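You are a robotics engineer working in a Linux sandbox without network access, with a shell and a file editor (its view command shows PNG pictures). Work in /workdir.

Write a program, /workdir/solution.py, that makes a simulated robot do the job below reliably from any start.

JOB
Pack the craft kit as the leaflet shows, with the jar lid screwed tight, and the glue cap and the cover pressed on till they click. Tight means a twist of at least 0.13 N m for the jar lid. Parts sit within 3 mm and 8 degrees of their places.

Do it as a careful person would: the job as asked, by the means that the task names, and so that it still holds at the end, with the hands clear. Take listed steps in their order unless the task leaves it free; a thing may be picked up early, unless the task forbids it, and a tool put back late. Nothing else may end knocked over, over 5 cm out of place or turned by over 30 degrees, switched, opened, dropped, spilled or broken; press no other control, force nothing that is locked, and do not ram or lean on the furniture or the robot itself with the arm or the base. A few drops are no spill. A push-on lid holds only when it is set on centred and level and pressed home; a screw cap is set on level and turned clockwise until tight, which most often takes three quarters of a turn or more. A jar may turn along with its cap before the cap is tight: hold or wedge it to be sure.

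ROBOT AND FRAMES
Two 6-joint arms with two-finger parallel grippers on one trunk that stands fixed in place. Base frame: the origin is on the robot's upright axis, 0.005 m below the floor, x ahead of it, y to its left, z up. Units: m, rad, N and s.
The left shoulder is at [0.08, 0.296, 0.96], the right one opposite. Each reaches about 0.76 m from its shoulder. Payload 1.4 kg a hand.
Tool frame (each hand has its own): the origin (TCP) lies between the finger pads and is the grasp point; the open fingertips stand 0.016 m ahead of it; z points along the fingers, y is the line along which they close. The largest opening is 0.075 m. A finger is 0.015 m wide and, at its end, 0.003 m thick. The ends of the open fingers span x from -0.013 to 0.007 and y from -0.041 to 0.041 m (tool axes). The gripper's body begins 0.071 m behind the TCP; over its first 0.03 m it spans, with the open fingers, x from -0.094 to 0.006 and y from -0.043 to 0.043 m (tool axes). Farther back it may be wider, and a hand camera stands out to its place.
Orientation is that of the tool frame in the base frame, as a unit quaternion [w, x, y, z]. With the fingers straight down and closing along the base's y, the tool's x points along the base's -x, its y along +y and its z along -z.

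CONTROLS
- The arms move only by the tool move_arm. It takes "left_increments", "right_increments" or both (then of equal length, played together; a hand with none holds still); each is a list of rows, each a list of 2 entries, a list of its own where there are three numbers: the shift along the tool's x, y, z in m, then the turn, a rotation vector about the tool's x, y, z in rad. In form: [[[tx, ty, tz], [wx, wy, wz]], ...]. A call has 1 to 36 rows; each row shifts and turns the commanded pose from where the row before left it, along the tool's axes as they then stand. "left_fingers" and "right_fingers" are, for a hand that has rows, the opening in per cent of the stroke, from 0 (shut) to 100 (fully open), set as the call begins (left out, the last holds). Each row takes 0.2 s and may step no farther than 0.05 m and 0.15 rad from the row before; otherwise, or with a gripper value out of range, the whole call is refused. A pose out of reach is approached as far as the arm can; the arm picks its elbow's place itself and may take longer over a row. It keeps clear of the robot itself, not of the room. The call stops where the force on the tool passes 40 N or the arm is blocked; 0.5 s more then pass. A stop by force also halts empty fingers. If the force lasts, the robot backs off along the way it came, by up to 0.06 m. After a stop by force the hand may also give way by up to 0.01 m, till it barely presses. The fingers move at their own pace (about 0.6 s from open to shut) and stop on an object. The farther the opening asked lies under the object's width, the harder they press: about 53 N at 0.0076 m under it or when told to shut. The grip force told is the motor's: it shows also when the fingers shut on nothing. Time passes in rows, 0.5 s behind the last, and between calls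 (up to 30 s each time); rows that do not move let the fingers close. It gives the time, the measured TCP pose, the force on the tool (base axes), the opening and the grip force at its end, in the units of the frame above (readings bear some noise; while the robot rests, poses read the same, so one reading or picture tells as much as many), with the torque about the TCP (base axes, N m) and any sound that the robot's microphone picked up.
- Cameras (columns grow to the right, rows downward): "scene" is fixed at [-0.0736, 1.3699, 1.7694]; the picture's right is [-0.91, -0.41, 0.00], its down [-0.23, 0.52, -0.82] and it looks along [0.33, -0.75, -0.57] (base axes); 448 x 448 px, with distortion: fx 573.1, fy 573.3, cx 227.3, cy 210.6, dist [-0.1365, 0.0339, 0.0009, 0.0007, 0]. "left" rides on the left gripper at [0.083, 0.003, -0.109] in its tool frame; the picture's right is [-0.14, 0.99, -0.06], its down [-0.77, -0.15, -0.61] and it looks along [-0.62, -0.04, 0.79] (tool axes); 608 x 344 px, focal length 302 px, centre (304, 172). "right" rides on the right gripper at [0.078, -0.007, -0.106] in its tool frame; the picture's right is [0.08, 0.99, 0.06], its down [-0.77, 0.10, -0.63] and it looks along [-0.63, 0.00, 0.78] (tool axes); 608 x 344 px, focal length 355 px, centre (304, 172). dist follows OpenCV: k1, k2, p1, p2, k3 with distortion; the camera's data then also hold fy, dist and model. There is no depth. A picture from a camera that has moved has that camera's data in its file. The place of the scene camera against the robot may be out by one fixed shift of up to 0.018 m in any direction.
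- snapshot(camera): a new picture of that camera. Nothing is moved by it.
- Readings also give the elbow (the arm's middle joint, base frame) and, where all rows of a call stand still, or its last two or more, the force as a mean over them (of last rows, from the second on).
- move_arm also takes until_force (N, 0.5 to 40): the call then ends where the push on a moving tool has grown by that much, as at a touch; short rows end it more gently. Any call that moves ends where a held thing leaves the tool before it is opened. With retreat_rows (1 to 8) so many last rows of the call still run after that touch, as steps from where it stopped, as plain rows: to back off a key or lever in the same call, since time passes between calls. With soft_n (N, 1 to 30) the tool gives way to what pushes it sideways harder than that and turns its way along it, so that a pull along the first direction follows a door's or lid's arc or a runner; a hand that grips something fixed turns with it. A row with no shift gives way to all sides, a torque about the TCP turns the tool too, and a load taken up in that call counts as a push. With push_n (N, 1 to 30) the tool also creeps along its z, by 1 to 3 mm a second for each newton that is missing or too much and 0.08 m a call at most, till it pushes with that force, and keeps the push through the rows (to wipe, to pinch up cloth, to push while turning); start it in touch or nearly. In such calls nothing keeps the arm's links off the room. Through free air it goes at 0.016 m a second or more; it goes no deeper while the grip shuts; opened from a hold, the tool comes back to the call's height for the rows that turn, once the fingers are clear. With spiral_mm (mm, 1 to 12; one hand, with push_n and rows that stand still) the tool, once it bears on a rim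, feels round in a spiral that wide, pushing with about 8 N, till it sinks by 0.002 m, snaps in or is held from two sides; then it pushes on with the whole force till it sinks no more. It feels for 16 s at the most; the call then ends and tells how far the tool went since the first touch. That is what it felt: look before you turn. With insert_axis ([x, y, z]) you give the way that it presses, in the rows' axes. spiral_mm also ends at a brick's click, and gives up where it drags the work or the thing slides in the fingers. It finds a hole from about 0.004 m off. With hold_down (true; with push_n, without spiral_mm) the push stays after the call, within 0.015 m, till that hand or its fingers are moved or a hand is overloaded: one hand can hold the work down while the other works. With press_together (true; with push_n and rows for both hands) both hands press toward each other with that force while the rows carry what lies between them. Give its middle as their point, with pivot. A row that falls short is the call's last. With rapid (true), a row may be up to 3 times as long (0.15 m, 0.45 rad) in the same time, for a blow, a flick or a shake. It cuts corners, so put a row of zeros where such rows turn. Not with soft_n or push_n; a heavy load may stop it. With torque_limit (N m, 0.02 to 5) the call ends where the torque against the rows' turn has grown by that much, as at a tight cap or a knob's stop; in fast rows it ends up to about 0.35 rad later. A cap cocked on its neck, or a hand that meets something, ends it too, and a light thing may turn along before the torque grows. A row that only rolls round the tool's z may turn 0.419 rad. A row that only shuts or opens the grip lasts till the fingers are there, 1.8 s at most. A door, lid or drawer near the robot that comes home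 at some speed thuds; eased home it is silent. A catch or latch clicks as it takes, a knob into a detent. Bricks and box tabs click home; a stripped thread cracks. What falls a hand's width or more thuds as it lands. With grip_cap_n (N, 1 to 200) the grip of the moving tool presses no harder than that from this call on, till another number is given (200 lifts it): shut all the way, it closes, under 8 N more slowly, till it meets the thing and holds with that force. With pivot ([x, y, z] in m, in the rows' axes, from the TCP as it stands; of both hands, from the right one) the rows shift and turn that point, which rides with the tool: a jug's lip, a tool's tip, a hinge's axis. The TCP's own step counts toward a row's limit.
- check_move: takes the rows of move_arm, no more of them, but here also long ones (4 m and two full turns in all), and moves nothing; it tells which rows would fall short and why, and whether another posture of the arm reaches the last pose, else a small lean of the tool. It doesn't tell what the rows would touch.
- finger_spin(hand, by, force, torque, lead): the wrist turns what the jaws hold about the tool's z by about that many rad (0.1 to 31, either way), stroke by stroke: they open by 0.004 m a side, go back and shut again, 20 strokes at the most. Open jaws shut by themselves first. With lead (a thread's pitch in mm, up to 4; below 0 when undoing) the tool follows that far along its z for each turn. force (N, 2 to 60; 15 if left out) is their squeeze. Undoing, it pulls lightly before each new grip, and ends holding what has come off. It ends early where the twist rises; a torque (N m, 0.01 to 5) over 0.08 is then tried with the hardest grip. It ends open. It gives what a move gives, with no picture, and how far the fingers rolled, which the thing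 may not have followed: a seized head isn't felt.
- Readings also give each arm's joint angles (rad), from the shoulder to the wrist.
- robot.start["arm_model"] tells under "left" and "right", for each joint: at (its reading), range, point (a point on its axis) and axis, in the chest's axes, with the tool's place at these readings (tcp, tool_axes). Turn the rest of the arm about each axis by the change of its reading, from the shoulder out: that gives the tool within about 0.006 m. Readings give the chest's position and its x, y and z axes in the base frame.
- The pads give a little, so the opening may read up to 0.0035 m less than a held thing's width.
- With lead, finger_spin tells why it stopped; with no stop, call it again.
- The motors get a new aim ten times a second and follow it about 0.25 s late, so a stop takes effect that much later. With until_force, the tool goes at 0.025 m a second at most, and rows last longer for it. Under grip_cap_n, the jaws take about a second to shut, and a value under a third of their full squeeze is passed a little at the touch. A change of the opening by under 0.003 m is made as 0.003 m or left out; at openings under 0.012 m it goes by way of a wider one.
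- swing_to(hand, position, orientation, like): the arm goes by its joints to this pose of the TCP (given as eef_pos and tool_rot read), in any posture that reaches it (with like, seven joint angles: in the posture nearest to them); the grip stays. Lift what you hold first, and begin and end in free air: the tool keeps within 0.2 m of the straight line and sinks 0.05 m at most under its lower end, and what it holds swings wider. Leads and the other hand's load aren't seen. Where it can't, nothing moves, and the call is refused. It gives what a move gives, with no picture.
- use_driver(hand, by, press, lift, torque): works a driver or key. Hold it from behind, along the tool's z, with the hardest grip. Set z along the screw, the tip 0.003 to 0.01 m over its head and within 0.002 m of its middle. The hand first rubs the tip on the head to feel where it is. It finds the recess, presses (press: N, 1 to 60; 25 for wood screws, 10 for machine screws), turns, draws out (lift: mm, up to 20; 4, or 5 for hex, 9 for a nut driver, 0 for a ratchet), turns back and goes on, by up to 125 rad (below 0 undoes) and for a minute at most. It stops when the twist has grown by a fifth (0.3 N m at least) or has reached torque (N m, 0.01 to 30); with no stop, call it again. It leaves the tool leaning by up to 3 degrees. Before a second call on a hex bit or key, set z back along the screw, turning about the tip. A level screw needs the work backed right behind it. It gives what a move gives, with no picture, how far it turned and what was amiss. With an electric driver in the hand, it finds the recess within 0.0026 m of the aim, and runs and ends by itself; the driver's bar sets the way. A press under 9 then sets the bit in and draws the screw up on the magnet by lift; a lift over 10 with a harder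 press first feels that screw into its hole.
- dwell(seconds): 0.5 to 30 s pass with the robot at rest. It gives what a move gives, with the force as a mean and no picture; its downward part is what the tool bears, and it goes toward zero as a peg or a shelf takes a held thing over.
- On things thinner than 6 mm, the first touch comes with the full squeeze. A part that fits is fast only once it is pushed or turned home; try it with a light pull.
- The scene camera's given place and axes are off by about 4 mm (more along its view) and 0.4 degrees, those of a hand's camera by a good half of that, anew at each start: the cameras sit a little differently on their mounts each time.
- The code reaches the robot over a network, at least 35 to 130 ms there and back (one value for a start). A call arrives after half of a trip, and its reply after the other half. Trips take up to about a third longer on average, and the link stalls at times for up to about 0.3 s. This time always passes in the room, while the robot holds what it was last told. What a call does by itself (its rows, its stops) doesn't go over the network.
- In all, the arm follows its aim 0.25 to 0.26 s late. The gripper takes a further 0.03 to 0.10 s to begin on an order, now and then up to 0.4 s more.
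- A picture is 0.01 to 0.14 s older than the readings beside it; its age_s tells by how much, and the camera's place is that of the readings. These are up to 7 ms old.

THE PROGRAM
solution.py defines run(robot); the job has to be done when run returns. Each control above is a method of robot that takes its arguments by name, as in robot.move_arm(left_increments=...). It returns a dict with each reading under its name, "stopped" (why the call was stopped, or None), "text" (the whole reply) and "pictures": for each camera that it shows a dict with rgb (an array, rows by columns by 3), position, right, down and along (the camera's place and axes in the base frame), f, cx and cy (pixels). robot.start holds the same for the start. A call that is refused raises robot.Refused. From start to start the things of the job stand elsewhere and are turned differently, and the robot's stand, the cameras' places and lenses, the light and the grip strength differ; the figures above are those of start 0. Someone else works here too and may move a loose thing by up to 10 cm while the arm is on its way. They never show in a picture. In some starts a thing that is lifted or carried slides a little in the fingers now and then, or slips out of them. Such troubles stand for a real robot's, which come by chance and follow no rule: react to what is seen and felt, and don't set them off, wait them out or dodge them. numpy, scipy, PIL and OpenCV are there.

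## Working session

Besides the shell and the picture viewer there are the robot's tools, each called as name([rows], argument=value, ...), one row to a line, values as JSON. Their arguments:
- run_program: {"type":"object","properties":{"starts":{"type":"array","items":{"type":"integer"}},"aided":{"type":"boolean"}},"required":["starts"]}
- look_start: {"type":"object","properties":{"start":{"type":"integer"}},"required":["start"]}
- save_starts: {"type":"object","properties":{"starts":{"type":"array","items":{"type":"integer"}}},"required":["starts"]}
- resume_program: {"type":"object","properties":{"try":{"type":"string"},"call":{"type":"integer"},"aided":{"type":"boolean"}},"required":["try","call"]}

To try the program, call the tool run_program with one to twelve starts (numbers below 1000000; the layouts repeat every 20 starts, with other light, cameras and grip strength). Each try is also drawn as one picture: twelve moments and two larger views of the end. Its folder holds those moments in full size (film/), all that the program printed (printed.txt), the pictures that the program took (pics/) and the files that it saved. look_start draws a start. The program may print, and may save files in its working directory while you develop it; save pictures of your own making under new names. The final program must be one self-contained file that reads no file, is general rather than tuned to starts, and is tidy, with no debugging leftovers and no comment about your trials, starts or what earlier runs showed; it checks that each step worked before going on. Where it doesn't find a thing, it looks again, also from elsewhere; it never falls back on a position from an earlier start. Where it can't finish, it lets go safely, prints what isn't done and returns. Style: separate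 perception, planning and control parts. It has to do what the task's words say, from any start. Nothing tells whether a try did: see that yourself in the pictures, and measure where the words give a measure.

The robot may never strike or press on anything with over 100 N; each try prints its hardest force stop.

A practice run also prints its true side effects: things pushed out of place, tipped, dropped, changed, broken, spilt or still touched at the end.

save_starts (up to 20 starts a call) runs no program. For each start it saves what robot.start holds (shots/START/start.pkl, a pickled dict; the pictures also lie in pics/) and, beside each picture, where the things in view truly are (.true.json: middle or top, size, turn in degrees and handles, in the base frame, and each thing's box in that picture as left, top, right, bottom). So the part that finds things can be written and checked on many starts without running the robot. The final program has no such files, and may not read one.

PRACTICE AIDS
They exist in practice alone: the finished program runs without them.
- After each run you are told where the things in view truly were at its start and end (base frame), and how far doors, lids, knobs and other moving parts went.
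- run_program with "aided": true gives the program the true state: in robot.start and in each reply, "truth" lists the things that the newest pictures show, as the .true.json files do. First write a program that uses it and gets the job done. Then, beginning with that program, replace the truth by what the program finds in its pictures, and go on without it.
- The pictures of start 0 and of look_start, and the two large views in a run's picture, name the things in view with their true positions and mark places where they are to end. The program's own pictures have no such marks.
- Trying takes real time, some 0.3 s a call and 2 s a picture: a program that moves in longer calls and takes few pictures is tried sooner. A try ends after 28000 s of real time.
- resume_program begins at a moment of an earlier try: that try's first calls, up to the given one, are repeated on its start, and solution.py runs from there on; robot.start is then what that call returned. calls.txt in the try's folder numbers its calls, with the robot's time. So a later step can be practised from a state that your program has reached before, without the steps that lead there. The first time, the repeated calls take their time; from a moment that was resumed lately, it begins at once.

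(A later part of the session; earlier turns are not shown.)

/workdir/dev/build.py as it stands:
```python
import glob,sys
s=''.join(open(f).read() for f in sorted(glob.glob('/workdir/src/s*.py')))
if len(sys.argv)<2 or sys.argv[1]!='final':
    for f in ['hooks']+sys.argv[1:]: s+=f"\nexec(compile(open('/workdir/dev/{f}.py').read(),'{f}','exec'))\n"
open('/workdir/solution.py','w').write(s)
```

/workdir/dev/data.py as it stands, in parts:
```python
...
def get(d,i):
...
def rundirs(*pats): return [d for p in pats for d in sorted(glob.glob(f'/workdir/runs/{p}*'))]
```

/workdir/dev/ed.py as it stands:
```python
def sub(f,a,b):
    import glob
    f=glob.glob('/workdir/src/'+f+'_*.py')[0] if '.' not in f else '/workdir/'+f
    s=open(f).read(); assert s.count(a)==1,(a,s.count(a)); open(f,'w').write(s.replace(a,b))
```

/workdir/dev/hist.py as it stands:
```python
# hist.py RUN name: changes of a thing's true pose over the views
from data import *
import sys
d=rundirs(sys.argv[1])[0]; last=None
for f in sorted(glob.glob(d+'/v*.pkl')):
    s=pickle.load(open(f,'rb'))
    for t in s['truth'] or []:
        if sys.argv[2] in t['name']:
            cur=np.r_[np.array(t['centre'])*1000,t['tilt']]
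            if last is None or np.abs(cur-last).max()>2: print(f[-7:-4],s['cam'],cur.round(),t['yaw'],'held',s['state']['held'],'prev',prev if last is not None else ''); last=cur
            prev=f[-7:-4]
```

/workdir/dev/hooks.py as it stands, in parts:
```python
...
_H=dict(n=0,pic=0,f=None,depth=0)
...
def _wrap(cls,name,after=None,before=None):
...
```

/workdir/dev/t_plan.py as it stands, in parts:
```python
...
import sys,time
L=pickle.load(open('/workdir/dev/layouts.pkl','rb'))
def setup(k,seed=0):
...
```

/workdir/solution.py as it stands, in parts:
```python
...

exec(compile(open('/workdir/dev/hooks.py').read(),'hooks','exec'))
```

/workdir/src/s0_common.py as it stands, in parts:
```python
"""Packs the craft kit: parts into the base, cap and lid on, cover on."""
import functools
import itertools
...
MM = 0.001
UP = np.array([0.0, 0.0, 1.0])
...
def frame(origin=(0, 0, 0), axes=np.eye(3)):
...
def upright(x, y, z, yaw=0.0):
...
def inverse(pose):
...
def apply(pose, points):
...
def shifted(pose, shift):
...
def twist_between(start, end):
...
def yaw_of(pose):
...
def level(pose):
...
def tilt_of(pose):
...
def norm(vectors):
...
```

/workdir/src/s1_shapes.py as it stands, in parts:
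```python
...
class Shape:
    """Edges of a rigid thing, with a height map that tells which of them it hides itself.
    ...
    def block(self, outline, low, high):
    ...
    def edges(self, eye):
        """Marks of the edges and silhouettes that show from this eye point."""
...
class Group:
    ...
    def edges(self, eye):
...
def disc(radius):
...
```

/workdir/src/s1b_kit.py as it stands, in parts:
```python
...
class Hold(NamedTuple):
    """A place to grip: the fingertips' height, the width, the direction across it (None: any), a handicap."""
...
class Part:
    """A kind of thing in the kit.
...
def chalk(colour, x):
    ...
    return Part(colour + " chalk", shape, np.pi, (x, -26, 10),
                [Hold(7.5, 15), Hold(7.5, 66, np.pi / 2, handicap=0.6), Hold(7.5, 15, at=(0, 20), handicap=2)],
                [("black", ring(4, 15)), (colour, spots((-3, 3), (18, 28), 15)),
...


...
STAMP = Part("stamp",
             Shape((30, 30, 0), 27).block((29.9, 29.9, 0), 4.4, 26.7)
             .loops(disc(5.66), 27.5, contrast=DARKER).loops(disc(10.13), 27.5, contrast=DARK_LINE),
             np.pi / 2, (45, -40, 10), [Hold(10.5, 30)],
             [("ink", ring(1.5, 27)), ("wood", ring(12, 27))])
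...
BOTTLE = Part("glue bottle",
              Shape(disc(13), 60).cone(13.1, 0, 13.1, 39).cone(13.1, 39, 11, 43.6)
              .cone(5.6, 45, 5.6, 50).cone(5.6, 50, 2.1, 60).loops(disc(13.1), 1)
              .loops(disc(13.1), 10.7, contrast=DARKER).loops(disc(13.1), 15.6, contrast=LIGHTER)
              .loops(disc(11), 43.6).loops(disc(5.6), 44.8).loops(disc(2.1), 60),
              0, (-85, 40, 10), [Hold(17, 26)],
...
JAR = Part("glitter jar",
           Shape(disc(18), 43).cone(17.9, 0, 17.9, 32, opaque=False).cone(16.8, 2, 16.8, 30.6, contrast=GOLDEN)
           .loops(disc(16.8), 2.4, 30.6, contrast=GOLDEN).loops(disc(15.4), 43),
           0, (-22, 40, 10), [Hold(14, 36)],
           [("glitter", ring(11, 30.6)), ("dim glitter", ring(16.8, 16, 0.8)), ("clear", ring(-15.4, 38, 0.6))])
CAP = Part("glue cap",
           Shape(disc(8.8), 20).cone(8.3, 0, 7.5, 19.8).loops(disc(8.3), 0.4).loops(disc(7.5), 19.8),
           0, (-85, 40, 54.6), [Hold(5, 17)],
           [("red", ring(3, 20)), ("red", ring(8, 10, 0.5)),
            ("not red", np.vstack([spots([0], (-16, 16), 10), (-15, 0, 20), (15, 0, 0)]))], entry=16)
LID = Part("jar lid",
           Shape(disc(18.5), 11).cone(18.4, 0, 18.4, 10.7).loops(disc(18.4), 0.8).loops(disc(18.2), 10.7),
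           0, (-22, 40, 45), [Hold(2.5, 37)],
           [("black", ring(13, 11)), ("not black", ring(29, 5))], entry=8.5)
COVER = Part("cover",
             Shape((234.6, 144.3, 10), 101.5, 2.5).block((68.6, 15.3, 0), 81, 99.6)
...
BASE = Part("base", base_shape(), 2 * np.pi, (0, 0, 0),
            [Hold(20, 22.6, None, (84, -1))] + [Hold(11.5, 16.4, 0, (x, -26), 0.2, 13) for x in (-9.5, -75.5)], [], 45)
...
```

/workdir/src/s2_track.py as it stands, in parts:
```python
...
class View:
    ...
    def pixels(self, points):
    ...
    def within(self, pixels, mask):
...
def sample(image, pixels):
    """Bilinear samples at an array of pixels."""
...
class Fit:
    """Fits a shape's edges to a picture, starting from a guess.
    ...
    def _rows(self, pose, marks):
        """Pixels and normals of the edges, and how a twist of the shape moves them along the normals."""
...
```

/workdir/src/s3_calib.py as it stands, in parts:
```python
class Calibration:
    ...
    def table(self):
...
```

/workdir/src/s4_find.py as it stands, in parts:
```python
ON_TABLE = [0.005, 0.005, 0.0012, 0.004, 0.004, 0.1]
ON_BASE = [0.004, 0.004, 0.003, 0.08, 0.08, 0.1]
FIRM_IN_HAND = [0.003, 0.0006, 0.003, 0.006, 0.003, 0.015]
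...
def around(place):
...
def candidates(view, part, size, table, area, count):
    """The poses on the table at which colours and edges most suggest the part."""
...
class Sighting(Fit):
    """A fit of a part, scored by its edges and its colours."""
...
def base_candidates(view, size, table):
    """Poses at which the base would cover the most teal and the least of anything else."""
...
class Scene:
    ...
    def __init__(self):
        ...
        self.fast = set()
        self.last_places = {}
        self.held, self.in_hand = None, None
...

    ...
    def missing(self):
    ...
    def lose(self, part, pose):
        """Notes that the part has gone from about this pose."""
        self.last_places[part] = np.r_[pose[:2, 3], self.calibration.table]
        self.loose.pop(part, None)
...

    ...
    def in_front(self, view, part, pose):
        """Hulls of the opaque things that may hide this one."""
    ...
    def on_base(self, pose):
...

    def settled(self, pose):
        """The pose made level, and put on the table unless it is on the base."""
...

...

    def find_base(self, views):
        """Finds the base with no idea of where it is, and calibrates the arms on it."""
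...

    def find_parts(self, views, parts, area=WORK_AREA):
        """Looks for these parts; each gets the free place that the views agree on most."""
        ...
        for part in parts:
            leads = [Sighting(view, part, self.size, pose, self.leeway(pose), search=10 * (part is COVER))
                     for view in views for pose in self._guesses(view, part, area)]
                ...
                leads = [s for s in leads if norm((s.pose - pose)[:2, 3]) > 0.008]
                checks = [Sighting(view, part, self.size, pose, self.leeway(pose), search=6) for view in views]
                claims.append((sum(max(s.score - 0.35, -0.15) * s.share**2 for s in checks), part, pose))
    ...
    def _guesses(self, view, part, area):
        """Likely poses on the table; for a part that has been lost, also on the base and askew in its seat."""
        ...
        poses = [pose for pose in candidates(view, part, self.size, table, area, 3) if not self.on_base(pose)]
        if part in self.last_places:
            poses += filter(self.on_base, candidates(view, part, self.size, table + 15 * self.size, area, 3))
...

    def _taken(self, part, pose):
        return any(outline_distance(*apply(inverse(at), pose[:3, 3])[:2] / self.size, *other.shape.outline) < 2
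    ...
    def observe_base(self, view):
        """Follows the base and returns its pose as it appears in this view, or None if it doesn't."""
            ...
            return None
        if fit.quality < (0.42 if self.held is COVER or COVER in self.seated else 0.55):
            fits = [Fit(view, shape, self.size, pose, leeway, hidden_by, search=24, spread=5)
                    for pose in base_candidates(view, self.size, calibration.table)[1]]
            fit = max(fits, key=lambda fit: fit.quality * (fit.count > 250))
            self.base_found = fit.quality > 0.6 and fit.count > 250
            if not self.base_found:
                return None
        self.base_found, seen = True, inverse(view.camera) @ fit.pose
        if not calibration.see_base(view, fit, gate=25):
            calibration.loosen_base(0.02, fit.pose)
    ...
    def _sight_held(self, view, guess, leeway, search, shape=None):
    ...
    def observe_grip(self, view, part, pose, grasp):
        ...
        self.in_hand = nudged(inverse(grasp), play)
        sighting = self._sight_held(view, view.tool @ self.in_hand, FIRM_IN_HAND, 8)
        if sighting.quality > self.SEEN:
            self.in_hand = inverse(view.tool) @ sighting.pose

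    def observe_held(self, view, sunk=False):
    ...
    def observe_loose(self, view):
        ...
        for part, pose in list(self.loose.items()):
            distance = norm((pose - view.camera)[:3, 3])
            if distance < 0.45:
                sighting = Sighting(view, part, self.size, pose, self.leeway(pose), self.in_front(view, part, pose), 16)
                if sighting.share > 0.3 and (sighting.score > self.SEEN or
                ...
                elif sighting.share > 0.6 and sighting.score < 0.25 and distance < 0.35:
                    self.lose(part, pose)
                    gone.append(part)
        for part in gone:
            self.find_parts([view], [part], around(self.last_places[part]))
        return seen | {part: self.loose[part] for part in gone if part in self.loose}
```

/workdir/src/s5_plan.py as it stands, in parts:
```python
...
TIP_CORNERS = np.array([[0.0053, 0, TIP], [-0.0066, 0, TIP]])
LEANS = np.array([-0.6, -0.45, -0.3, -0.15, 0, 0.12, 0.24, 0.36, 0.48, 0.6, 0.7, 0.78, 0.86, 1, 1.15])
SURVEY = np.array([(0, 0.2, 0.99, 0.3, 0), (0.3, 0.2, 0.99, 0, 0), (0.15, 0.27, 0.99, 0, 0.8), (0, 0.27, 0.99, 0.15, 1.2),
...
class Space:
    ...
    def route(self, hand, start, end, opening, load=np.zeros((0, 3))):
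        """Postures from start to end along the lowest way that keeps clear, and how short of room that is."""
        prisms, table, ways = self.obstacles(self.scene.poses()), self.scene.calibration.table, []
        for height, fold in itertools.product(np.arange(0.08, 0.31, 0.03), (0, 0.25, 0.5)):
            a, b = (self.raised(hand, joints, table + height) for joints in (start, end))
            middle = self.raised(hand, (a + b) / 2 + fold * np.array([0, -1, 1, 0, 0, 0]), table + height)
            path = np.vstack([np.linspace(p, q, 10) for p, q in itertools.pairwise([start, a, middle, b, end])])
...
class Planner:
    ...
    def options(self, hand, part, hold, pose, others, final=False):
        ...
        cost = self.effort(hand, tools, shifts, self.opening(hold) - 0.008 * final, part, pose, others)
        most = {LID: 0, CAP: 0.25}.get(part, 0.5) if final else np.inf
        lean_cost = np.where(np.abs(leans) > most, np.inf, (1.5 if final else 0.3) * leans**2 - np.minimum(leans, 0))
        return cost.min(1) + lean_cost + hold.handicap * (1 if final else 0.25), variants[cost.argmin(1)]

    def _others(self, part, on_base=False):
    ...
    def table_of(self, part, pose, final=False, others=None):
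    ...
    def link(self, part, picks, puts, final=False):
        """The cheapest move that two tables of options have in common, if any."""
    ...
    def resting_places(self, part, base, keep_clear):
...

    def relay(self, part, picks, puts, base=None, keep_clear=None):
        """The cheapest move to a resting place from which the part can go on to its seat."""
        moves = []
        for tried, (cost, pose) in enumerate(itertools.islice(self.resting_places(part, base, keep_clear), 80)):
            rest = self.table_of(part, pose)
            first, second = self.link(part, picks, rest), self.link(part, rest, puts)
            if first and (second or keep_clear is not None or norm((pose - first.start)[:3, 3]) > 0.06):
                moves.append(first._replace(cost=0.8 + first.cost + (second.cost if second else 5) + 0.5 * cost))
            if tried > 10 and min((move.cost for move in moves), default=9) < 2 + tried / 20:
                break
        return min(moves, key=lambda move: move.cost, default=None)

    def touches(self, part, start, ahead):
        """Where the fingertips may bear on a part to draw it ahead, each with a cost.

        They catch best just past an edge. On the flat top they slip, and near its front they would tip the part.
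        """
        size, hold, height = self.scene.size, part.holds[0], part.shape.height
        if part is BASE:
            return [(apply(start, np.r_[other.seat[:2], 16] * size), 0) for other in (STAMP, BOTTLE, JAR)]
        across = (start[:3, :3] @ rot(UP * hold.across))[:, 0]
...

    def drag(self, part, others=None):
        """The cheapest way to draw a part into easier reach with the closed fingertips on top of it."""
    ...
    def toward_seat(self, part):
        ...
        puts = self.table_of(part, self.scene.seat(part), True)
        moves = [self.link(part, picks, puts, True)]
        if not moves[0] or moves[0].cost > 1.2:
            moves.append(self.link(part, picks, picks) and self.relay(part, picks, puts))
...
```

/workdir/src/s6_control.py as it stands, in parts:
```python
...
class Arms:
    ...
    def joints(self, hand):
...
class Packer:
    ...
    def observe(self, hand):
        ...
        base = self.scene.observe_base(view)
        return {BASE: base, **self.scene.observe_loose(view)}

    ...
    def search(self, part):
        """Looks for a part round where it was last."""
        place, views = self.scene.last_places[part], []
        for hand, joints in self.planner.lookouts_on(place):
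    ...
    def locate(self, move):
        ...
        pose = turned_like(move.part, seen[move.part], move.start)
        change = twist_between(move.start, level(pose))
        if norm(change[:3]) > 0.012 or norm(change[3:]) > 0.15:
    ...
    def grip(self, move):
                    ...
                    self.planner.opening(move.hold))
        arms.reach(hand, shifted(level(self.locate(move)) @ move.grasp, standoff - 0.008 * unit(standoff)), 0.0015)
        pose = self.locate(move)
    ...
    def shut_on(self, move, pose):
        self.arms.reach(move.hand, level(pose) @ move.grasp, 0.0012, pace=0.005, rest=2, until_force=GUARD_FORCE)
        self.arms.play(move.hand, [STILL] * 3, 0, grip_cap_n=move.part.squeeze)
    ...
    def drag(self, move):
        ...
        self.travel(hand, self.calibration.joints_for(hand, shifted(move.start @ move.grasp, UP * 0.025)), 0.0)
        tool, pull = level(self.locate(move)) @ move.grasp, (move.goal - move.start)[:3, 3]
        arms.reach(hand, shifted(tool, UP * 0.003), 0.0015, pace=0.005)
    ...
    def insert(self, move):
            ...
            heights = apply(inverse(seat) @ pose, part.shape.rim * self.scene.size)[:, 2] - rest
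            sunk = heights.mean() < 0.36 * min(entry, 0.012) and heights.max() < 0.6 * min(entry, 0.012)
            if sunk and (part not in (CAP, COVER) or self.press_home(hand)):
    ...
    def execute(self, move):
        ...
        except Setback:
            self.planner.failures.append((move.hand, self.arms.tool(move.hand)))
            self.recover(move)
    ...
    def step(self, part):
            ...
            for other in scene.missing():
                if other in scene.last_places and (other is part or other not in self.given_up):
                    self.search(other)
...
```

View /workdir/v/a.png

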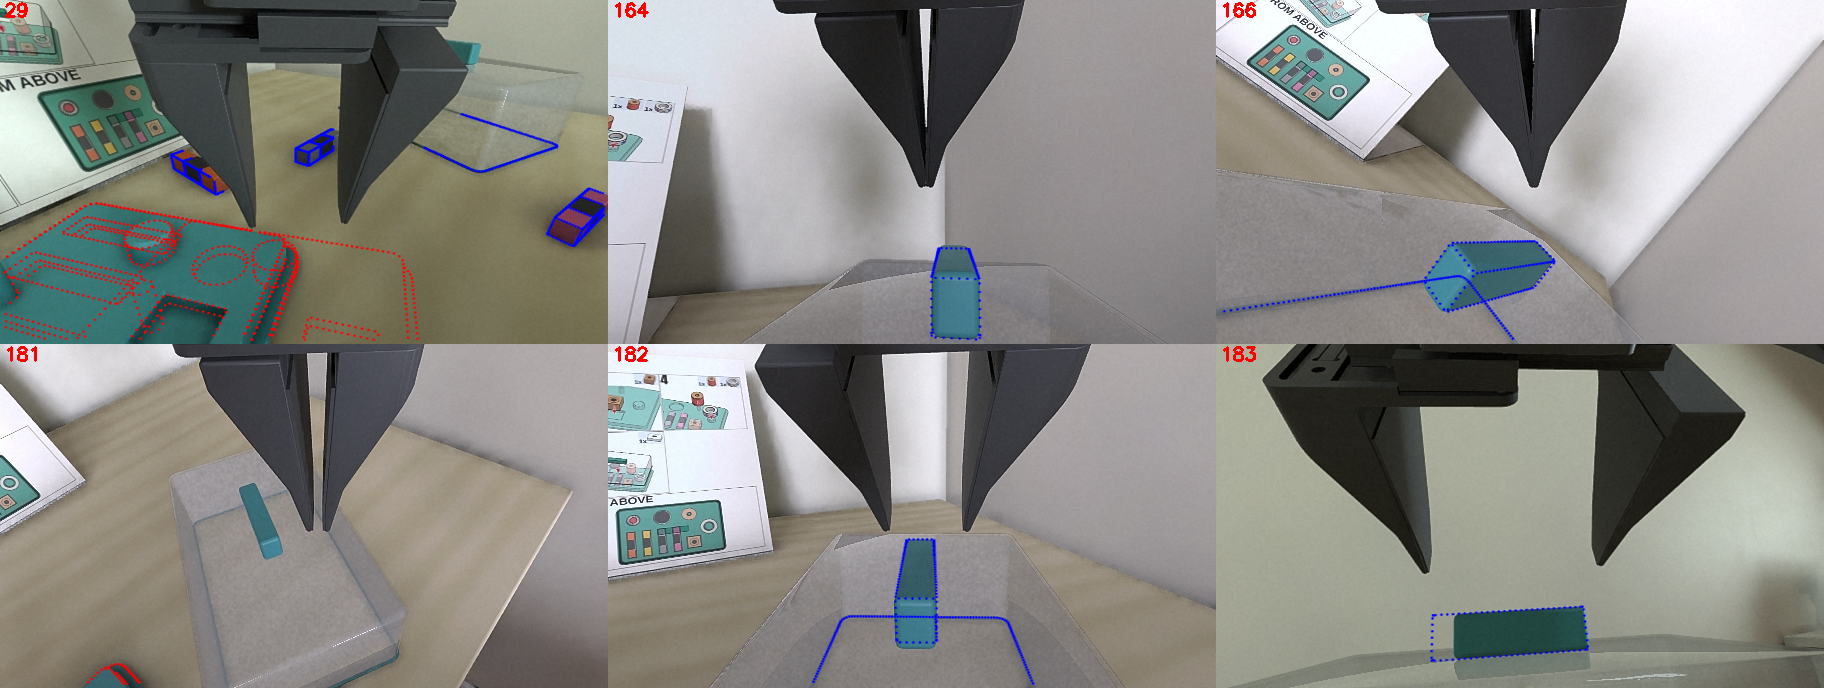

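```bash
cd /workdir && sed -n '/MOVE @593/,/SETBACK lost/p' runs/024_start103/log.txt | grep -vE "^    fit .* (orange|yellow|grey|pink|spool|stick|glue|jar|glitt)|seated|until" | awk '/fit/{k=$2$3; if(k==last){n++; if(n>1)next}else n=0; last=k}1' | grep -v " pic " | cut -c1-120; cat src/s1_shapes.py
```

```text
MOVE @593 stamp seat left lean21 w30 cost0.4 [599.7 145.6] [350.7 -26.3] cpu94
  #594 move r n14 t859.4 [ 244.5 -274.3 1040. ] F [1.5 1.1 1.1] Mz -0.05 o 0.0205  
  #595 move l n15 t863.1 [591.4 110.7 795. ] F [0.8 0.5 1.5] Mz -0.04 o 0.0433  
    fit 196 stamp q0.74 c0.43 sh1.00 n208 [-0.2 -2.6 -1.  -0.  -0.  -3.3]
  #597 move l n2 t864.5 [589.3 115.  781.1] F [ 6.1 -2.7 -0.6] Mz 0.03 o 0.0433  
  #598 move l n2 t865.5 [593.7 114.2 786.6] F [-8.3  3.3  0.1] Mz 0.03 o 0.0433  
  #599 move l n2 t866.6 [592.2 114.2 783.6] F [ 6.6 -2.8  0.1] Mz 0.01 o 0.0433  
    fit 197 stamp q0.73 c0.08 sh1.00 n212 [ 1.   2.3 -0.1  0.1  0.   0.9]
  #602 move l n3 t871.2 [600.8 117.5 762.4] F [ 4.7 -2.7 -0.9] Mz 0.0 o 0.0277 {'grip_cap_n': 25} 
    fit 198 stamp q0.68 c0.01 sh0.67 n138 [ 0.3 -0.   0.8 -0.1  0.1  0.4]
  #604 move l n7 t873.5 [600.4 118.1 788.7] F [-4.5  0.9 -0.6] Mz 0.01 o 0.0277  
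  #605 move l n19 t878.0 [344.3 -40.8 797.6] F [0.1 0.6 1.2] Mz 0.09 o 0.0277  
    fit 199 base q0.55 c1.00 sh0.29 n285 [-1.9 -3.7  1.1  0.2 -0.   0.1]
    fit 199 base q0.33 c1.00 sh0.48 n450 [-2.9 -1.  -0.3 -0.7 -0.4  3.6]
SETBACK lost sight of the stamp or its seat
# ======================================================================================
# The kit (nominal sizes in mm; one common scale is measured at run time)
# ======================================================================================


# How the colour changes toward the inside of an edge (r, g, b), and whether it is a thin line rather than a step.
ANY, DARKER, LIGHTER, DARK_LINE = (0, 0, 0, 0), (-0.6, -0.6, -0.5, 0), (0.6, 0.6, 0.5, 0), (-0.6, -0.6, -0.5, 1)
REDDER, LESS_RED, GOLDEN, TEAL_LINE = (1, -1, -0.5, 0), (-1, 1, 0.5, 0), (1.2, 0.3, -2, 0), (-2, 1.2, 0.5, 1)


class Shape:
    """Edges of a rigid thing, with a height map that tells which of them it hides itself.

    An outline is (length, width, corner radius). Each row of marks is a point, a tangent and a contrast.
    """

    def __init__(self, outline, height, step=1.5):
        self.outline, self.height, self.step, self.cell = np.array(outline, float), height, step, step / 6
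        self.marks, self.cones = np.zeros((0, 10)), []
        self.grid = np.meshgrid(*(np.arange(-s / 2 - 2, s / 2 + 2, self.cell) for s in outline[:2]),
                                indexing="ij", sparse=True)
        self.heights = np.full((self.grid[0].size, self.grid[1].size), -1e3, np.float32)
        self.rim = self._outline(*outline, min(outline[1] / 5, 12))[0]
        self.hull = np.vstack([self.rim, self.rim + UP * height])

    @staticmethod
    def _outline(length, width, radius, step):
        points, tangents = [], []
        for side, (a, b) in enumerate([(length / 2, width / 2), (width / 2, length / 2)] * 2):
            y = (_spread(2 * (b - radius), step) - 0.5) * 2 * (b - radius)
            t = _spread(radius * np.pi / 2, step) * np.pi / 2
            arc = np.c_[a + radius * (np.cos(t) - 1), b + radius * (np.sin(t) - 1), 0 * t]
            turn = rot(UP * side * np.pi / 2).T
            points += [np.c_[a + 0 * y, y, 0 * y] @ turn, arc @ turn]
            tangents += [np.c_[0 * y, 1 + 0 * y, 0 * y] @ turn, np.c_[-np.sin(t), np.cos(t), 0 * t] @ turn]
        return np.vstack(points), np.vstack(tangents)

    def _distance(self, outline, at):
        return outline_distance(self.grid[0] - at[0], self.grid[1] - at[1], *outline)

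    def lines(self, *corners):
        for a, b in itertools.pairwise(np.array(corners, float)):
            self.marks = np.vstack([self.marks, _line(a, b, _spread(norm(b - a), self.step), ANY)])
        return self

    def loops(self, outline, *levels, at=(0, 0), contrast=ANY):
        points, tangents = self._outline(*outline, self.step)
        for z in levels:
            self.marks = np.vstack([self.marks, np.c_[points + [*at, z], tangents, [contrast] * len(points)]])
        return self

    def block(self, outline, low, high):
        self.heights[(self._distance(outline, (0, 0)) < -self.cell) & (self.heights < high)] = high
        if not outline[2]:
            for x, y in itertools.product((-outline[0] / 2, outline[0] / 2), (-outline[1] / 2, outline[1] / 2)):
                self.lines((x, y, low), (x, y, high))
        return self.loops(outline, low, high)

    def cone(self, r_low, low, r_high, high, at=(0, 0), contrast=ANY, opaque=True):
        self.cones.append((np.array(at, float), r_low, low, r_high, high, contrast))
        depth = -self._distance(disc(r_low), at) - self.cell
        top = low + (high - low) * np.minimum(depth / max(r_low - r_high, 1e-6), 1)
        self.heights = np.where((depth > 0) & opaque, np.maximum(top, self.heights), self.heights)
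        return self

    def pocket(self, outline, floor, rim, at=(0, 0)):
        distance = self._distance(outline, at)
        self.heights = np.where(distance < self.cell, floor - 1, np.minimum(self.heights, rim + distance / 2))
        return self.loops(outline, floor, rim, at=at)

    def edges(self, eye):
        """Marks of the edges and silhouettes that show from this eye point."""
        marks = [self.marks]
        for at, r_low, low, r_high, high, contrast in self.cones:
            away = eye[:2] - at
            cosine = (r_low + (r_high - r_low) * (eye[2] - low) / (high - low)) / (norm(away) + 1e-9)
            for side in (-1, 1) if abs(cosine) < 0.95 else ():
                out = rot(UP * side * np.arccos(cosine))[:2, :2] @ unit(away)
                a, b = (np.r_[at + r_low * out, low], np.r_[at + r_high * out, high])[::side]
                marks.append(_line(a, b, _spread(norm(np.cross(b - a, unit(eye - a))), self.step), contrast))
        marks = np.vstack(marks)
        return marks[self.shows(marks[:, :3], eye)]

    def shows(self, points, eye):
        steps = np.r_[0.7, 1.4, np.arange(2, 14), np.arange(14, 60, 3)]
        rays = points[:, None] + unit(eye - points)[:, None] * steps[:, None]
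        i, j = (np.clip((rays[..., k] - self.grid[k].flat[0]) / self.cell + 0.5, 0, self.heights.shape[k] - 1)
                for k in (0, 1))
        return ((rays[..., 2] > self.heights[i.astype(int), j.astype(int)]) | (rays[..., 2] < 0)).all(1)


class Group:
    """Shapes that stand together and hide each other. A member is (shape, place, stride); stride 0 only hides."""

    def __init__(self, members):
        self.members = members

    def edges(self, eye):
        marks = np.vstack([shape.edges(eye - at)[::stride] + np.r_[at, np.zeros(7)]
                           for shape, at, stride in self.members if stride])
        for shape, at, _ in self.members:
            near = outline_distance(*(marks[:, :2] - at[:2]).T, *shape.outline) < 2 * shape.height
            near[near] = ~shape.shows(marks[near, :3] - at, eye - at)
            marks = marks[~near]
        return marks


def _spread(length, step):
    count = round(length / step)
    return (np.arange(count) + 0.5) / max(count, 1)


def _line(a, b, places, contrast):
    return np.r_[a, unit(b - a), contrast] + places[:, None] * np.r_[b - a, np.zeros(7)]


def disc(radius):
    return 2 * radius, 2 * radius, radius
```

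```bash
cd /workdir/dev && cat > /tmp/e.py <<'E'
import sys; sys.path.insert(0,'/workdir/dev')
from ed import sub
def between(f,a,b,new):
    import glob
    s=open(glob.glob(f'/workdir/src/{f}_*')[0]).read(); i=s.index(a); sub(f,s[i:s.index(b,i)],new)
sub('s1b','[Hold(7.5, 15), Hold(7.5, 66, np.pi / 2, handicap=0.6), Hold(7.5, 15, at','[Hold(8.3, 15), Hold(8.3, 66, np.pi / 2, handicap=0.6), Hold(7.5, 15, at')
sub('s1b','''COVER = Part("cover",''','''HANDLE = Shape((70, 16, 0), 101.5).block((68.6, 15.3, 0), 81, 99.6)
COVER = Part("cover",''')
sub('s4','ON_BASE = [0.004, 0.004, 0.003, 0.08, 0.08, 0.1]','ASKEW = [0.005, 0.005, 0.004, 0.08, 0.08, 0.1]')
sub('s4','self.last_places = {}','self.lost = {}')
sub('s4','self.last_places[part] = np.r_','self.lost[part] = np.r_')
between('s4','    def settled(','    def find_base','''    def flat(self, pose):
        """Whether a part at this pose stands on the bare table."""
        return tilt_of(pose) < 0.035 and pose[2, 3] < self.calibration.table + 0.012 and not self.on_base(pose)

    def settled(self, pose):
        return upright(*pose[:2, 3], self.calibration.table, yaw_of(pose)) if self.flat(pose) else pose

    def sight(self, view, part, pose, search, hidden_by=()):
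        leeway = np.multiply(ON_TABLE if self.flat(pose) else ASKEW, [1, 1, 1 + 2 * (part is COVER), 1, 1, 1])
        return Sighting(view, part, self.size, pose, leeway, hidden_by, search)

''')
sub('s4','''[Sighting(view, part, self.size, pose, self.leeway(pose), search=10 * (part is COVER))''','''[self.sight(view, part, pose, 10 * (part is COVER))''')
sub('s4','''[Sighting(view, part, self.size, pose, self.leeway(pose), search=6) for''','''[self.sight(view, part, pose, 6) for''')
between('s4','        if part in self.last_places:','    def _taken','''        if part in self.lost:
            raised = candidates(view, part, self.size, table + 15 * self.size, area, 3)
            if part is COVER:
                return poses + [Fit(view, HANDLE, self.size, pose, [0.03] * 3 + [0.2] * 3, search=10).pose
                                for pose in raised]
            poses += filter(self.on_base, raised)
            poses += [shifted(self.seat(part), UP * part.entry * self.size * share) for share in (0, 0.5, 1)]
        return poses

''')
between('s4','        if fit.quality < (0.42 if self.held','        self.base_found, seen =','''        if fit.quality < (0.42 if self.held is COVER or COVER in self.seated else 0.55):
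            fits = [fit] + [Fit(view, shape, self.size, pose, leeway, hidden_by, search=30, spread=5)
                            for pose in (calibration.base, *base_candidates(view, self.size, calibration.table)[1])]
            margins = [fit.quality - (0.43 if norm((fit.pose - calibration.base)[:3, 3]) < 0.015 else
                                      0.6 if fit.count > 250 else 1) for fit in fits]
            fit, self.base_found = fits[np.argmax(margins)], max(margins) > 0
            if not self.base_found:
                return None
''')
sub('s4','''        sighting = self._sight_held(view, view.tool @ self.in_hand, FIRM_IN_HAND, 8)
''','''        sighting = self._sight_held(view, view.tool @ self.in_hand, FIRM_IN_HAND, 8)
        for _ in range(2):
            sighting = self._sight_held(view, sighting.pose, FIRM_IN_HAND, 0)
''')
between('s4','                sighting = Sighting(view, part, self.size, pose, self.leeway','                    self.lose(part, pose)','''                sighting = self.sight(view, part, pose, 20, self.in_front(view, part, pose))
                if (sighting.share > 0.3 or sighting.count > 60) and (sighting.score > self.SEEN or sighting.quality > 0.53):
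                    self.loose[part] = self.settled(sighting.pose)
                    seen[part] = level(sighting.pose) if self.flat(sighting.pose) else sighting.pose
                elif sighting.share > 0.6 and sighting.score < 0.25 and sighting.quality < self.SEEN and distance < 0.35:
''')
sub('s4','around(self.last_places[part])','around(self.lost[part])')
# planning
sub('s5','''self.scene.calibration.table, []
        for height, fold''','''self.scene.calibration.table, []
        prisms += [(frame(place), disc(0.1 + part.shape.outline[0] / 2 * MM), part.shape.height * MM)
                   for part, place in self.scene.lost.items() if part in self.scene.missing() and part is not self.scene.held]
        for height, fold''')
sub('s5','most = {LID: 0, CAP: 0.25}.get(part, 0.5) if final else np.inf','most = {LID: 0, CAP: 0.25, COVER: 0.7}.get(part, 0.5) if final else np.inf')
sub('s5','''- np.minimum(leans, 0))
''','''- np.minimum(leans, 0))
        lean_cost += 5 * np.maximum(leans - (0.5 if final else 0.86), 0)
''')
between('s5','    def relay(','    def touches','''    def relay(self, part, picks, puts, base=None, keep_clear=None):
        """The first move of the cheapest way to the seat that leads over one resting place or several."""
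        places, rests, best = self.resting_places(part, base, keep_clear), [], None
        for count, good_enough in ((12, 2.5), (24, 3.5), (90, 0)):
            rests += [(0.8 + 0.5 * cost, self.table_of(part, pose)) for cost, pose in itertools.islice(places, count)]
            to_go = collections.defaultdict(lambda: np.inf, {key: cost for key, (cost, _) in puts.items()})
            for _ in range(3):
                tolls = [toll + min([(cost + to_go[key]).min() for key, (cost, _) in rest.items()] +
                                    [np.inf if keep_clear is None else 5]) for toll, rest in rests]
                for toll, (_, rest) in zip(tolls, rests):
                    to_go.update({key: np.minimum(to_go[key], cost + toll) for key, (cost, _) in rest.items()})
            for toll, (_, rest) in zip(tolls, rests):
                move = self.link(part, picks, rest)
                if move and move.cost + toll < (best.cost if best else np.inf):
                    best = move._replace(cost=move.cost + toll)
            if best and best.cost < good_enough:
                break
        return best

''')
between('s5','        size, hold, height =','    def drag(','''        size, height, places = self.scene.size, part.shape.height, []
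        if part is BASE:
            return [(apply(start, np.r_[other.seat[:2], 16] * size), 0) for other in (STAMP, BOTTLE, JAR)]
        backs = -np.sign(ahead @ start[:3, :2]) * start[:3, :2] if part.period else -ahead[:, None]
        for back, width in zip(backs.T, (HANDLE if part is COVER else part.shape).outline):
            places += [(start[:3, 3] + (UP * height + (width / 2 + past) * back) * size, cost)
                       for past, cost in ((7, 0), (4, 0.5), (-2, 1.4), (-10, 1.5), (-18, 1.7), (-24, 2.2))
                       if back @ ahead < -0.5 and (past > 0 or width + past > 0.85 * height)]
        return places

''')
sub('s5','''        moves = [self.link(part, picks, puts, True)]
''','''        hides_the_kit = part is COVER and not self.scene.flat(self.scene.loose[part])
        moves = [None if hides_the_kit else self.link(part, picks, puts, True)]
''')
sub('s0','import functools','import collections\nimport functools')
# control
sub('s6','self.scene.last_places[part], []','self.scene.lost[part], []')
sub('s6','other in scene.last_places and','other in scene.lost and')
sub('s6','return {BASE: base, **self','return {BASE: None if base is None else level(base), **self')
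sub('s6','twist_between(move.start, level(pose))','twist_between(move.start, pose)')
sub('s6','shifted(level(self.locate(move)) @ move.grasp, standoff','shifted(self.locate(move) @ move.grasp, standoff')
sub('s6','move.hand, level(pose) @ move.grasp','move.hand, pose @ move.grasp')
sub('s6','level(self.locate(move)) @ move.grasp, (move','self.locate(move) @ move.grasp, (move')
sub('s6','sunk = heights.mean() < 0.36 * min(entry, 0.012) and heights.max() < 0.6 * min(entry, 0.012)','sunk = heights.max() < 0.66 * min(entry, 0.011) and np.ptp(heights) < 0.45 * entry')
sub('s6','self.planner.failures.append((move.hand, self.arms.tool(move.hand)))','self.planner.failures.append((move.hand, (move.goal if self.scene.held else move.start) @ move.grasp))')
sub('dev/hooks.py','''_SH={''','''def _f0(s,h,path,*a,**k): _H['f0']=(h,s.joints(h),path[-1].copy(),s.slack[h].copy(),_H['n'])
def _f1(s,r,h,*a,**k): pickle.dump((*_H['f0'],s.slack[h].copy(),s.joints(h),s.push,s.load(h),k.get('rest',1)),open('follow.pkl','ab'))
_wrap(Arms,'follow',_f1,_f0)
_SH={''')
E
python /tmp/e.py; sed -n '/^def between/,/^sub/p' /tmp/e.py | head -3 >> ed.py
cat > /tmp/a.py <<'E'
import sys; sys.path.insert(0,'/workdir/dev')
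from data import *
np.set_printoptions(suppress=True,linewidth=200,precision=1)
d=rundirs('024_start114')[0]
for i in (162,163,164):
    v,sc=get(d,i); place=np.array([.475,-.154,sc.calibration.table]); sc.lost[COVER]=place
    for g in sc._guesses(v,COVER,around(place)):
        s=sc.sight(v,COVER,g,10); print(i,g[:3,3]*1000,round(tilt_of(g)*57),'->',s.pose[:3,3]*1000,round(tilt_of(s.pose)*57),round(yaw_of(s.pose)*57),f'q{s.quality:.2f} c{s.colours:.2f} sh{s.share:.2f}')
    sc.find_parts([v],[COVER],around(place)); print(COVER in sc.loose)
d=rundirs('024_start118')[0]
for i in (164,182,183):
    v,sc=get(d,i); s=sc.sight(v,COVER,sc.loose[COVER],20); print(i,twist_between(s.guess,s.pose)*1000,s.quality)
for r,i in (('024_start118',29),('024_start103',199)):
    v,sc=get(rundirs(r)[0],i); print(sc.observe_base(v) is not None)
E
python /tmp/a.py
```

```text
162 [ 440. -179.  745.] 0 -> [ 436.8 -177.1  750.6] 0 140 q0.33 c0.89 sh0.67
162 [ 430. -174.  745.] 0 -> [ 435.5 -176.2  752.9] 0 140 q0.34 c0.89 sh0.67
162 [ 445. -184.  745.] 0 -> [ 436.5 -177.   751.7] 0 140 q0.34 c0.89 sh0.67
162 [ 434.7 -161.6  761.5] 7 -> [ 443.3 -166.2  755.5] 7 140 q0.75 c0.89 sh0.66
162 [ 439.4 -167.8  757.5] 5 -> [ 443.1 -166.   755.5] 7 140 q0.76 c0.89 sh0.66
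162 [ 444.1 -185.   759.8] 13 -> [ 444.2 -186.   759.4] 13 141 q0.31 c0.89 sh0.65
True
163 [ 440.  -174.   745.2] 0 -> [ 439.3 -173.3  739.3] 1 140 q0.54 c0.68 sh0.71
163 [ 435.  -184.   745.2] 0 -> [ 439.2 -173.3  739.1] 1 140 q0.54 c0.68 sh0.71
163 [ 445.  -179.   745.2] 0 -> [ 439.3 -173.3  739. ] 1 140 q0.54 c0.67 sh0.71
163 [ 444.  -170.5  755.9] 6 -> [ 443.2 -168.4  754.7] 7 140 q0.76 c0.88 sh0.70
163 [ 444.  -170.4  755.9] 6 -> [ 443.2 -168.4  754.7] 7 140 q0.76 c0.88 sh0.70
163 [ 456.1 -178.6  758.6] 9 -> [ 447.3 -171.8  756. ] 8 141 q0.57 c0.87 sh0.69
True
164 [ 440.  -174.   745.2] 0 -> [ 437.4 -176.9  751.9] 0 140 q0.35 c0.85 sh0.78
164 [ 435.  -169.   745.2] 0 -> [ 445.4 -168.   755.8] 0 142 q0.34 c0.01 sh0.83
164 [ 430.  -174.   745.2] 0 -> [ 437.3 -176.8  752. ] 0 139 q0.35 c0.85 sh0.78
164 [ 447.3 -173.3  755. ] 7 -> [ 444.  -168.8  755.2] 7 140 q0.72 c0.86 sh0.81
164 [ 447.4 -173.3  755. ] 7 -> [ 444.  -168.8  755.2] 7 140 q0.72 c0.86 sh0.81
164 [ 447.4 -173.4  755.1] 7 -> [ 444.  -168.8  755.2] 7 140 q0.72 c0.86 sh0.81
True
164 [-1.   5.7 -1.2  1.6  2.9  5.3] 0.7908204915763631
182 [-15.5  -0.5   1.1  -0.1   9.5   9.1] 0.7277566457429878
183 [-2.6 18.8  1.4 -1.5  2.  28.6] 0.7318403875273279
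False
True
```

```bash
cd /workdir/dev && python hist.py 024_start118 'kit base' | head -3; python - <<'E'
from ed import *
sub('s4','''            distance = norm((pose - view.camera)[:3, 3])
            if distance < 0.45:
                sighting = self.sight(view, part, pose, 20, self''','''            distance = norm(apply(pose, UP * part.shape.height * self.size) - view.camera[:3, 3])
            if distance < 0.45:
                sighting = self.sight(view, part, pose, 5 // max(distance, 0.14), self''')
E
python /tmp/a.py | tail -5; python build.py; (python t_plan.py "[0,20,3,1,2,4,5,6]" & python t_plan.py "[7,27,18,38,14,8,9,10]"; wait)
```

```text
001 left [495. 140. 764.   0.] -37.0 held None prev 
029 left [520. 207. 764.   0.] -34.0 held None prev 028
048 left [398.  28. 764.   0.] -46.0 held None prev 047
164 [-1.   5.7 -1.2  1.6  2.9  5.3] 0.7908204915763631
182 [-15.5  -0.5   1.1  -0.1   9.5   9.1] 0.7277566457429878
183 [-2.6 18.8  1.4 -1.5  2.  28.6] 0.7318403875273279
False
True
7 8s 6 ba>l0 yech>l17 grch>l34e jali>r34 co~r64:6 co>r57e:6 co!r27
7 8s 6 ba>l0 yech>l17 grch>l34e jali>r34 co~r64:6 co>r57e:6 co!r27
0 19s 11 grch>l7 stro>l14 glja>l0 ba>r34 glbo>l44 glca>r7 jali~r59:8 jali~r59:6 jali~r50:6 co>r49e:4 jali>r40 co!l34
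18 12s 8 glja>l0 st>r0 ba>l21 orch>l49:3 yech~l55:5 yech>l40 jali>l26 co>r57:4 co!r21
0 20s 12 orch>l0 stro>l7 glja>l0 ba>r27 glbo>l44 glca>r7 jali~r59:8 jali~r59:6 jali~r41:6 jali~r36:7 co>l57:4 jali>r34 co!l0
18 12s 8 glja>l0 st>r0 ba>l21 orch~l55:5 orch>l40 grch>l49:3 jali>l26 co>r57:4 co!r21
3 9s 8 yech>l0 orch>l7 stro>r27 sp>l0 ba>r7 grch~l55:6 grch>l40e glca>r0 co!r14
14 11s 8 glja>l7 sp>l0 glca>l14 ba>r21 orch>l44e grch>l34e jali~l55:6 jali>l40 co!r40e:3
1 8s 5 orch>r7 yech>l7 glca>l0 ba>l34 pich>l34e co!r21e
8 6s 4 st>l0 ba>l0 stro>l44 jali>l27 co!r21
2 8s 8 grch>r0 sp>r0 glbo>r0 ba>r14 pich>l27 stro>r44 glja>l0 glca>r44 co!r7
9 9s 8 grch>l0 sp>l0 st>r0 glbo>l0 ba>r27 yech>l49e stro>l44 jali>l34 co!r27
4 6s 2 yech>l0 ba>l21 co!r27e
10 8s 6 grch>r0 stro>r7 ba>r7 orch>r34 sp>r44 glja>r40 co!r27e
5 5s 3 pich>l0 ba>r0 glja>r34 co!r21
6 4s 2 grch>l0 ba>r0 co!r14
```

```bash
cd /workdir/dev && cat > /tmp/a.py <<'E'
import sys; sys.path.insert(0,'/workdir/dev')
from data import *
np.set_printoptions(suppress=True,linewidth=200,precision=2)
rows=[]
for d in rundirs('024','022_start106'):
    seen=set()
    for i,n,p,size in fits(d)[::-1]:
        if n=='cover' and norm(apply(p,UP*.095))<.19 and i not in seen:
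            seen.add(i); v,sc=get(d,i); pose=v.camera@p; eye=apply(inverse(pose),v.camera[:3,3])/size
            F=Fit(v,COVER.shape,size,pose,[1e-5]*6)
            if F.quality<.65: continue
            out=[]
            for z in np.arange(76,83.1,.5):
                s=Shape((70,16,0),101).block((68.6,15.3,0),z,99.6); m=s.edges(eye); m=m[m[:,2]==z]; m=m[v.within(v.pixels(apply(pose,m[:,:3]*size)),v.free)]
                if len(m)<4: out.append(0); continue
                px,nr,_=F._rows(pose,m); out.append(norm(sample(v.image,px+nr*.7)-sample(v.image,px-nr*.7)).mean())
            rows.append((round(eye[2]),round(abs(eye[0])),round(abs(eye[1])),76+.5*np.argmax(out)))
print(np.array(sorted(rows)).T[:,::2])
E
python /tmp/a.py
```

```text
[[ 86.   95.   97.   98.  125.  135.  147.  156.  161.  161.  161.  163.  169.  179.  192.  193.  193.  200.  201.  206.  206.  208.  208.  218.  218.  222.  223.  229.  232.  242.  250. ]
 [  5.    3.   12.   15.  147.    8.  183.    7.    4.    5.  125.    0.  144.  124.  133.  114.  115.   97.  129.  108.  109.   95.   95.   88.   89.  120.   11.  121.  102.   87.   87. ]
 [149.  160.  161.  158.    1.  147.   65.  159.  131.  131.   25.  162.    4.    9.    6.   11.   11.    7.    6.    6.    6.    6.    6.   11.   11.   14.   84.   13.    7.   11.   10. ]
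 [ 78.5  81.   81.   81.   81.   81.   76.   80.   81.   81.   76.   80.   80.5  81.   83.   81.   80.   80.   83.   81.   80.5  81.   81.   79.   78.5  81.   81.   81.   80.   80.5  80.5]]
```

```bash
cd /workdir/dev && python - <<'E'
from ed import *
sub('s5','0.86, 1, 1.15])','0.86, 1])')
E
python build.py; (python t_plan.py "[0,7,47,11,12,13]" & python t_plan.py "[18,15,16,17,19]"; wait)
```

```text
18 11s 8 glja>l0 st>r0 ba>l21 orch>l49:3 yech~l55:5 yech>l40 jali>l26 co>r57:4 co!r21
15 5s 3 ba>r0 grch>l40 sp>r34 co!r14
0 18s 11 grch>l7 stro>l14 glja>l0 ba>r34 glbo>l44 glca>r7 jali~r59:8 jali~r59:6 jali~r50:6 co>r49e:4 jali>r40 co!l34
16 6s 5 ba>l14 st>l40 glja>l44 glca>l40 jali>r34 co!r7
7 8s 6 ba>l0 yech>l17 grch>l34e jali>r34 co~r64:6 co>r57e:6 co!r27
17 4s 0 co!r7
19 5s 2 stro>r7 ba>l7 co!r7
7 7s 6 ba>l0 orch>l34e pich>l17 jali>r34 co~r64:6 co>r57e:6 co!r27
11 6s 5 jali>r14 ba>r0 yech>r49:3 sp>l0 glca>l34 co!r14
12 5s 3 glca>l0 ba>r0 stro>r44 co!r0
13 7s 4 stro>r0 glca>r0 ba>r14 glja>r49 co!r7
```

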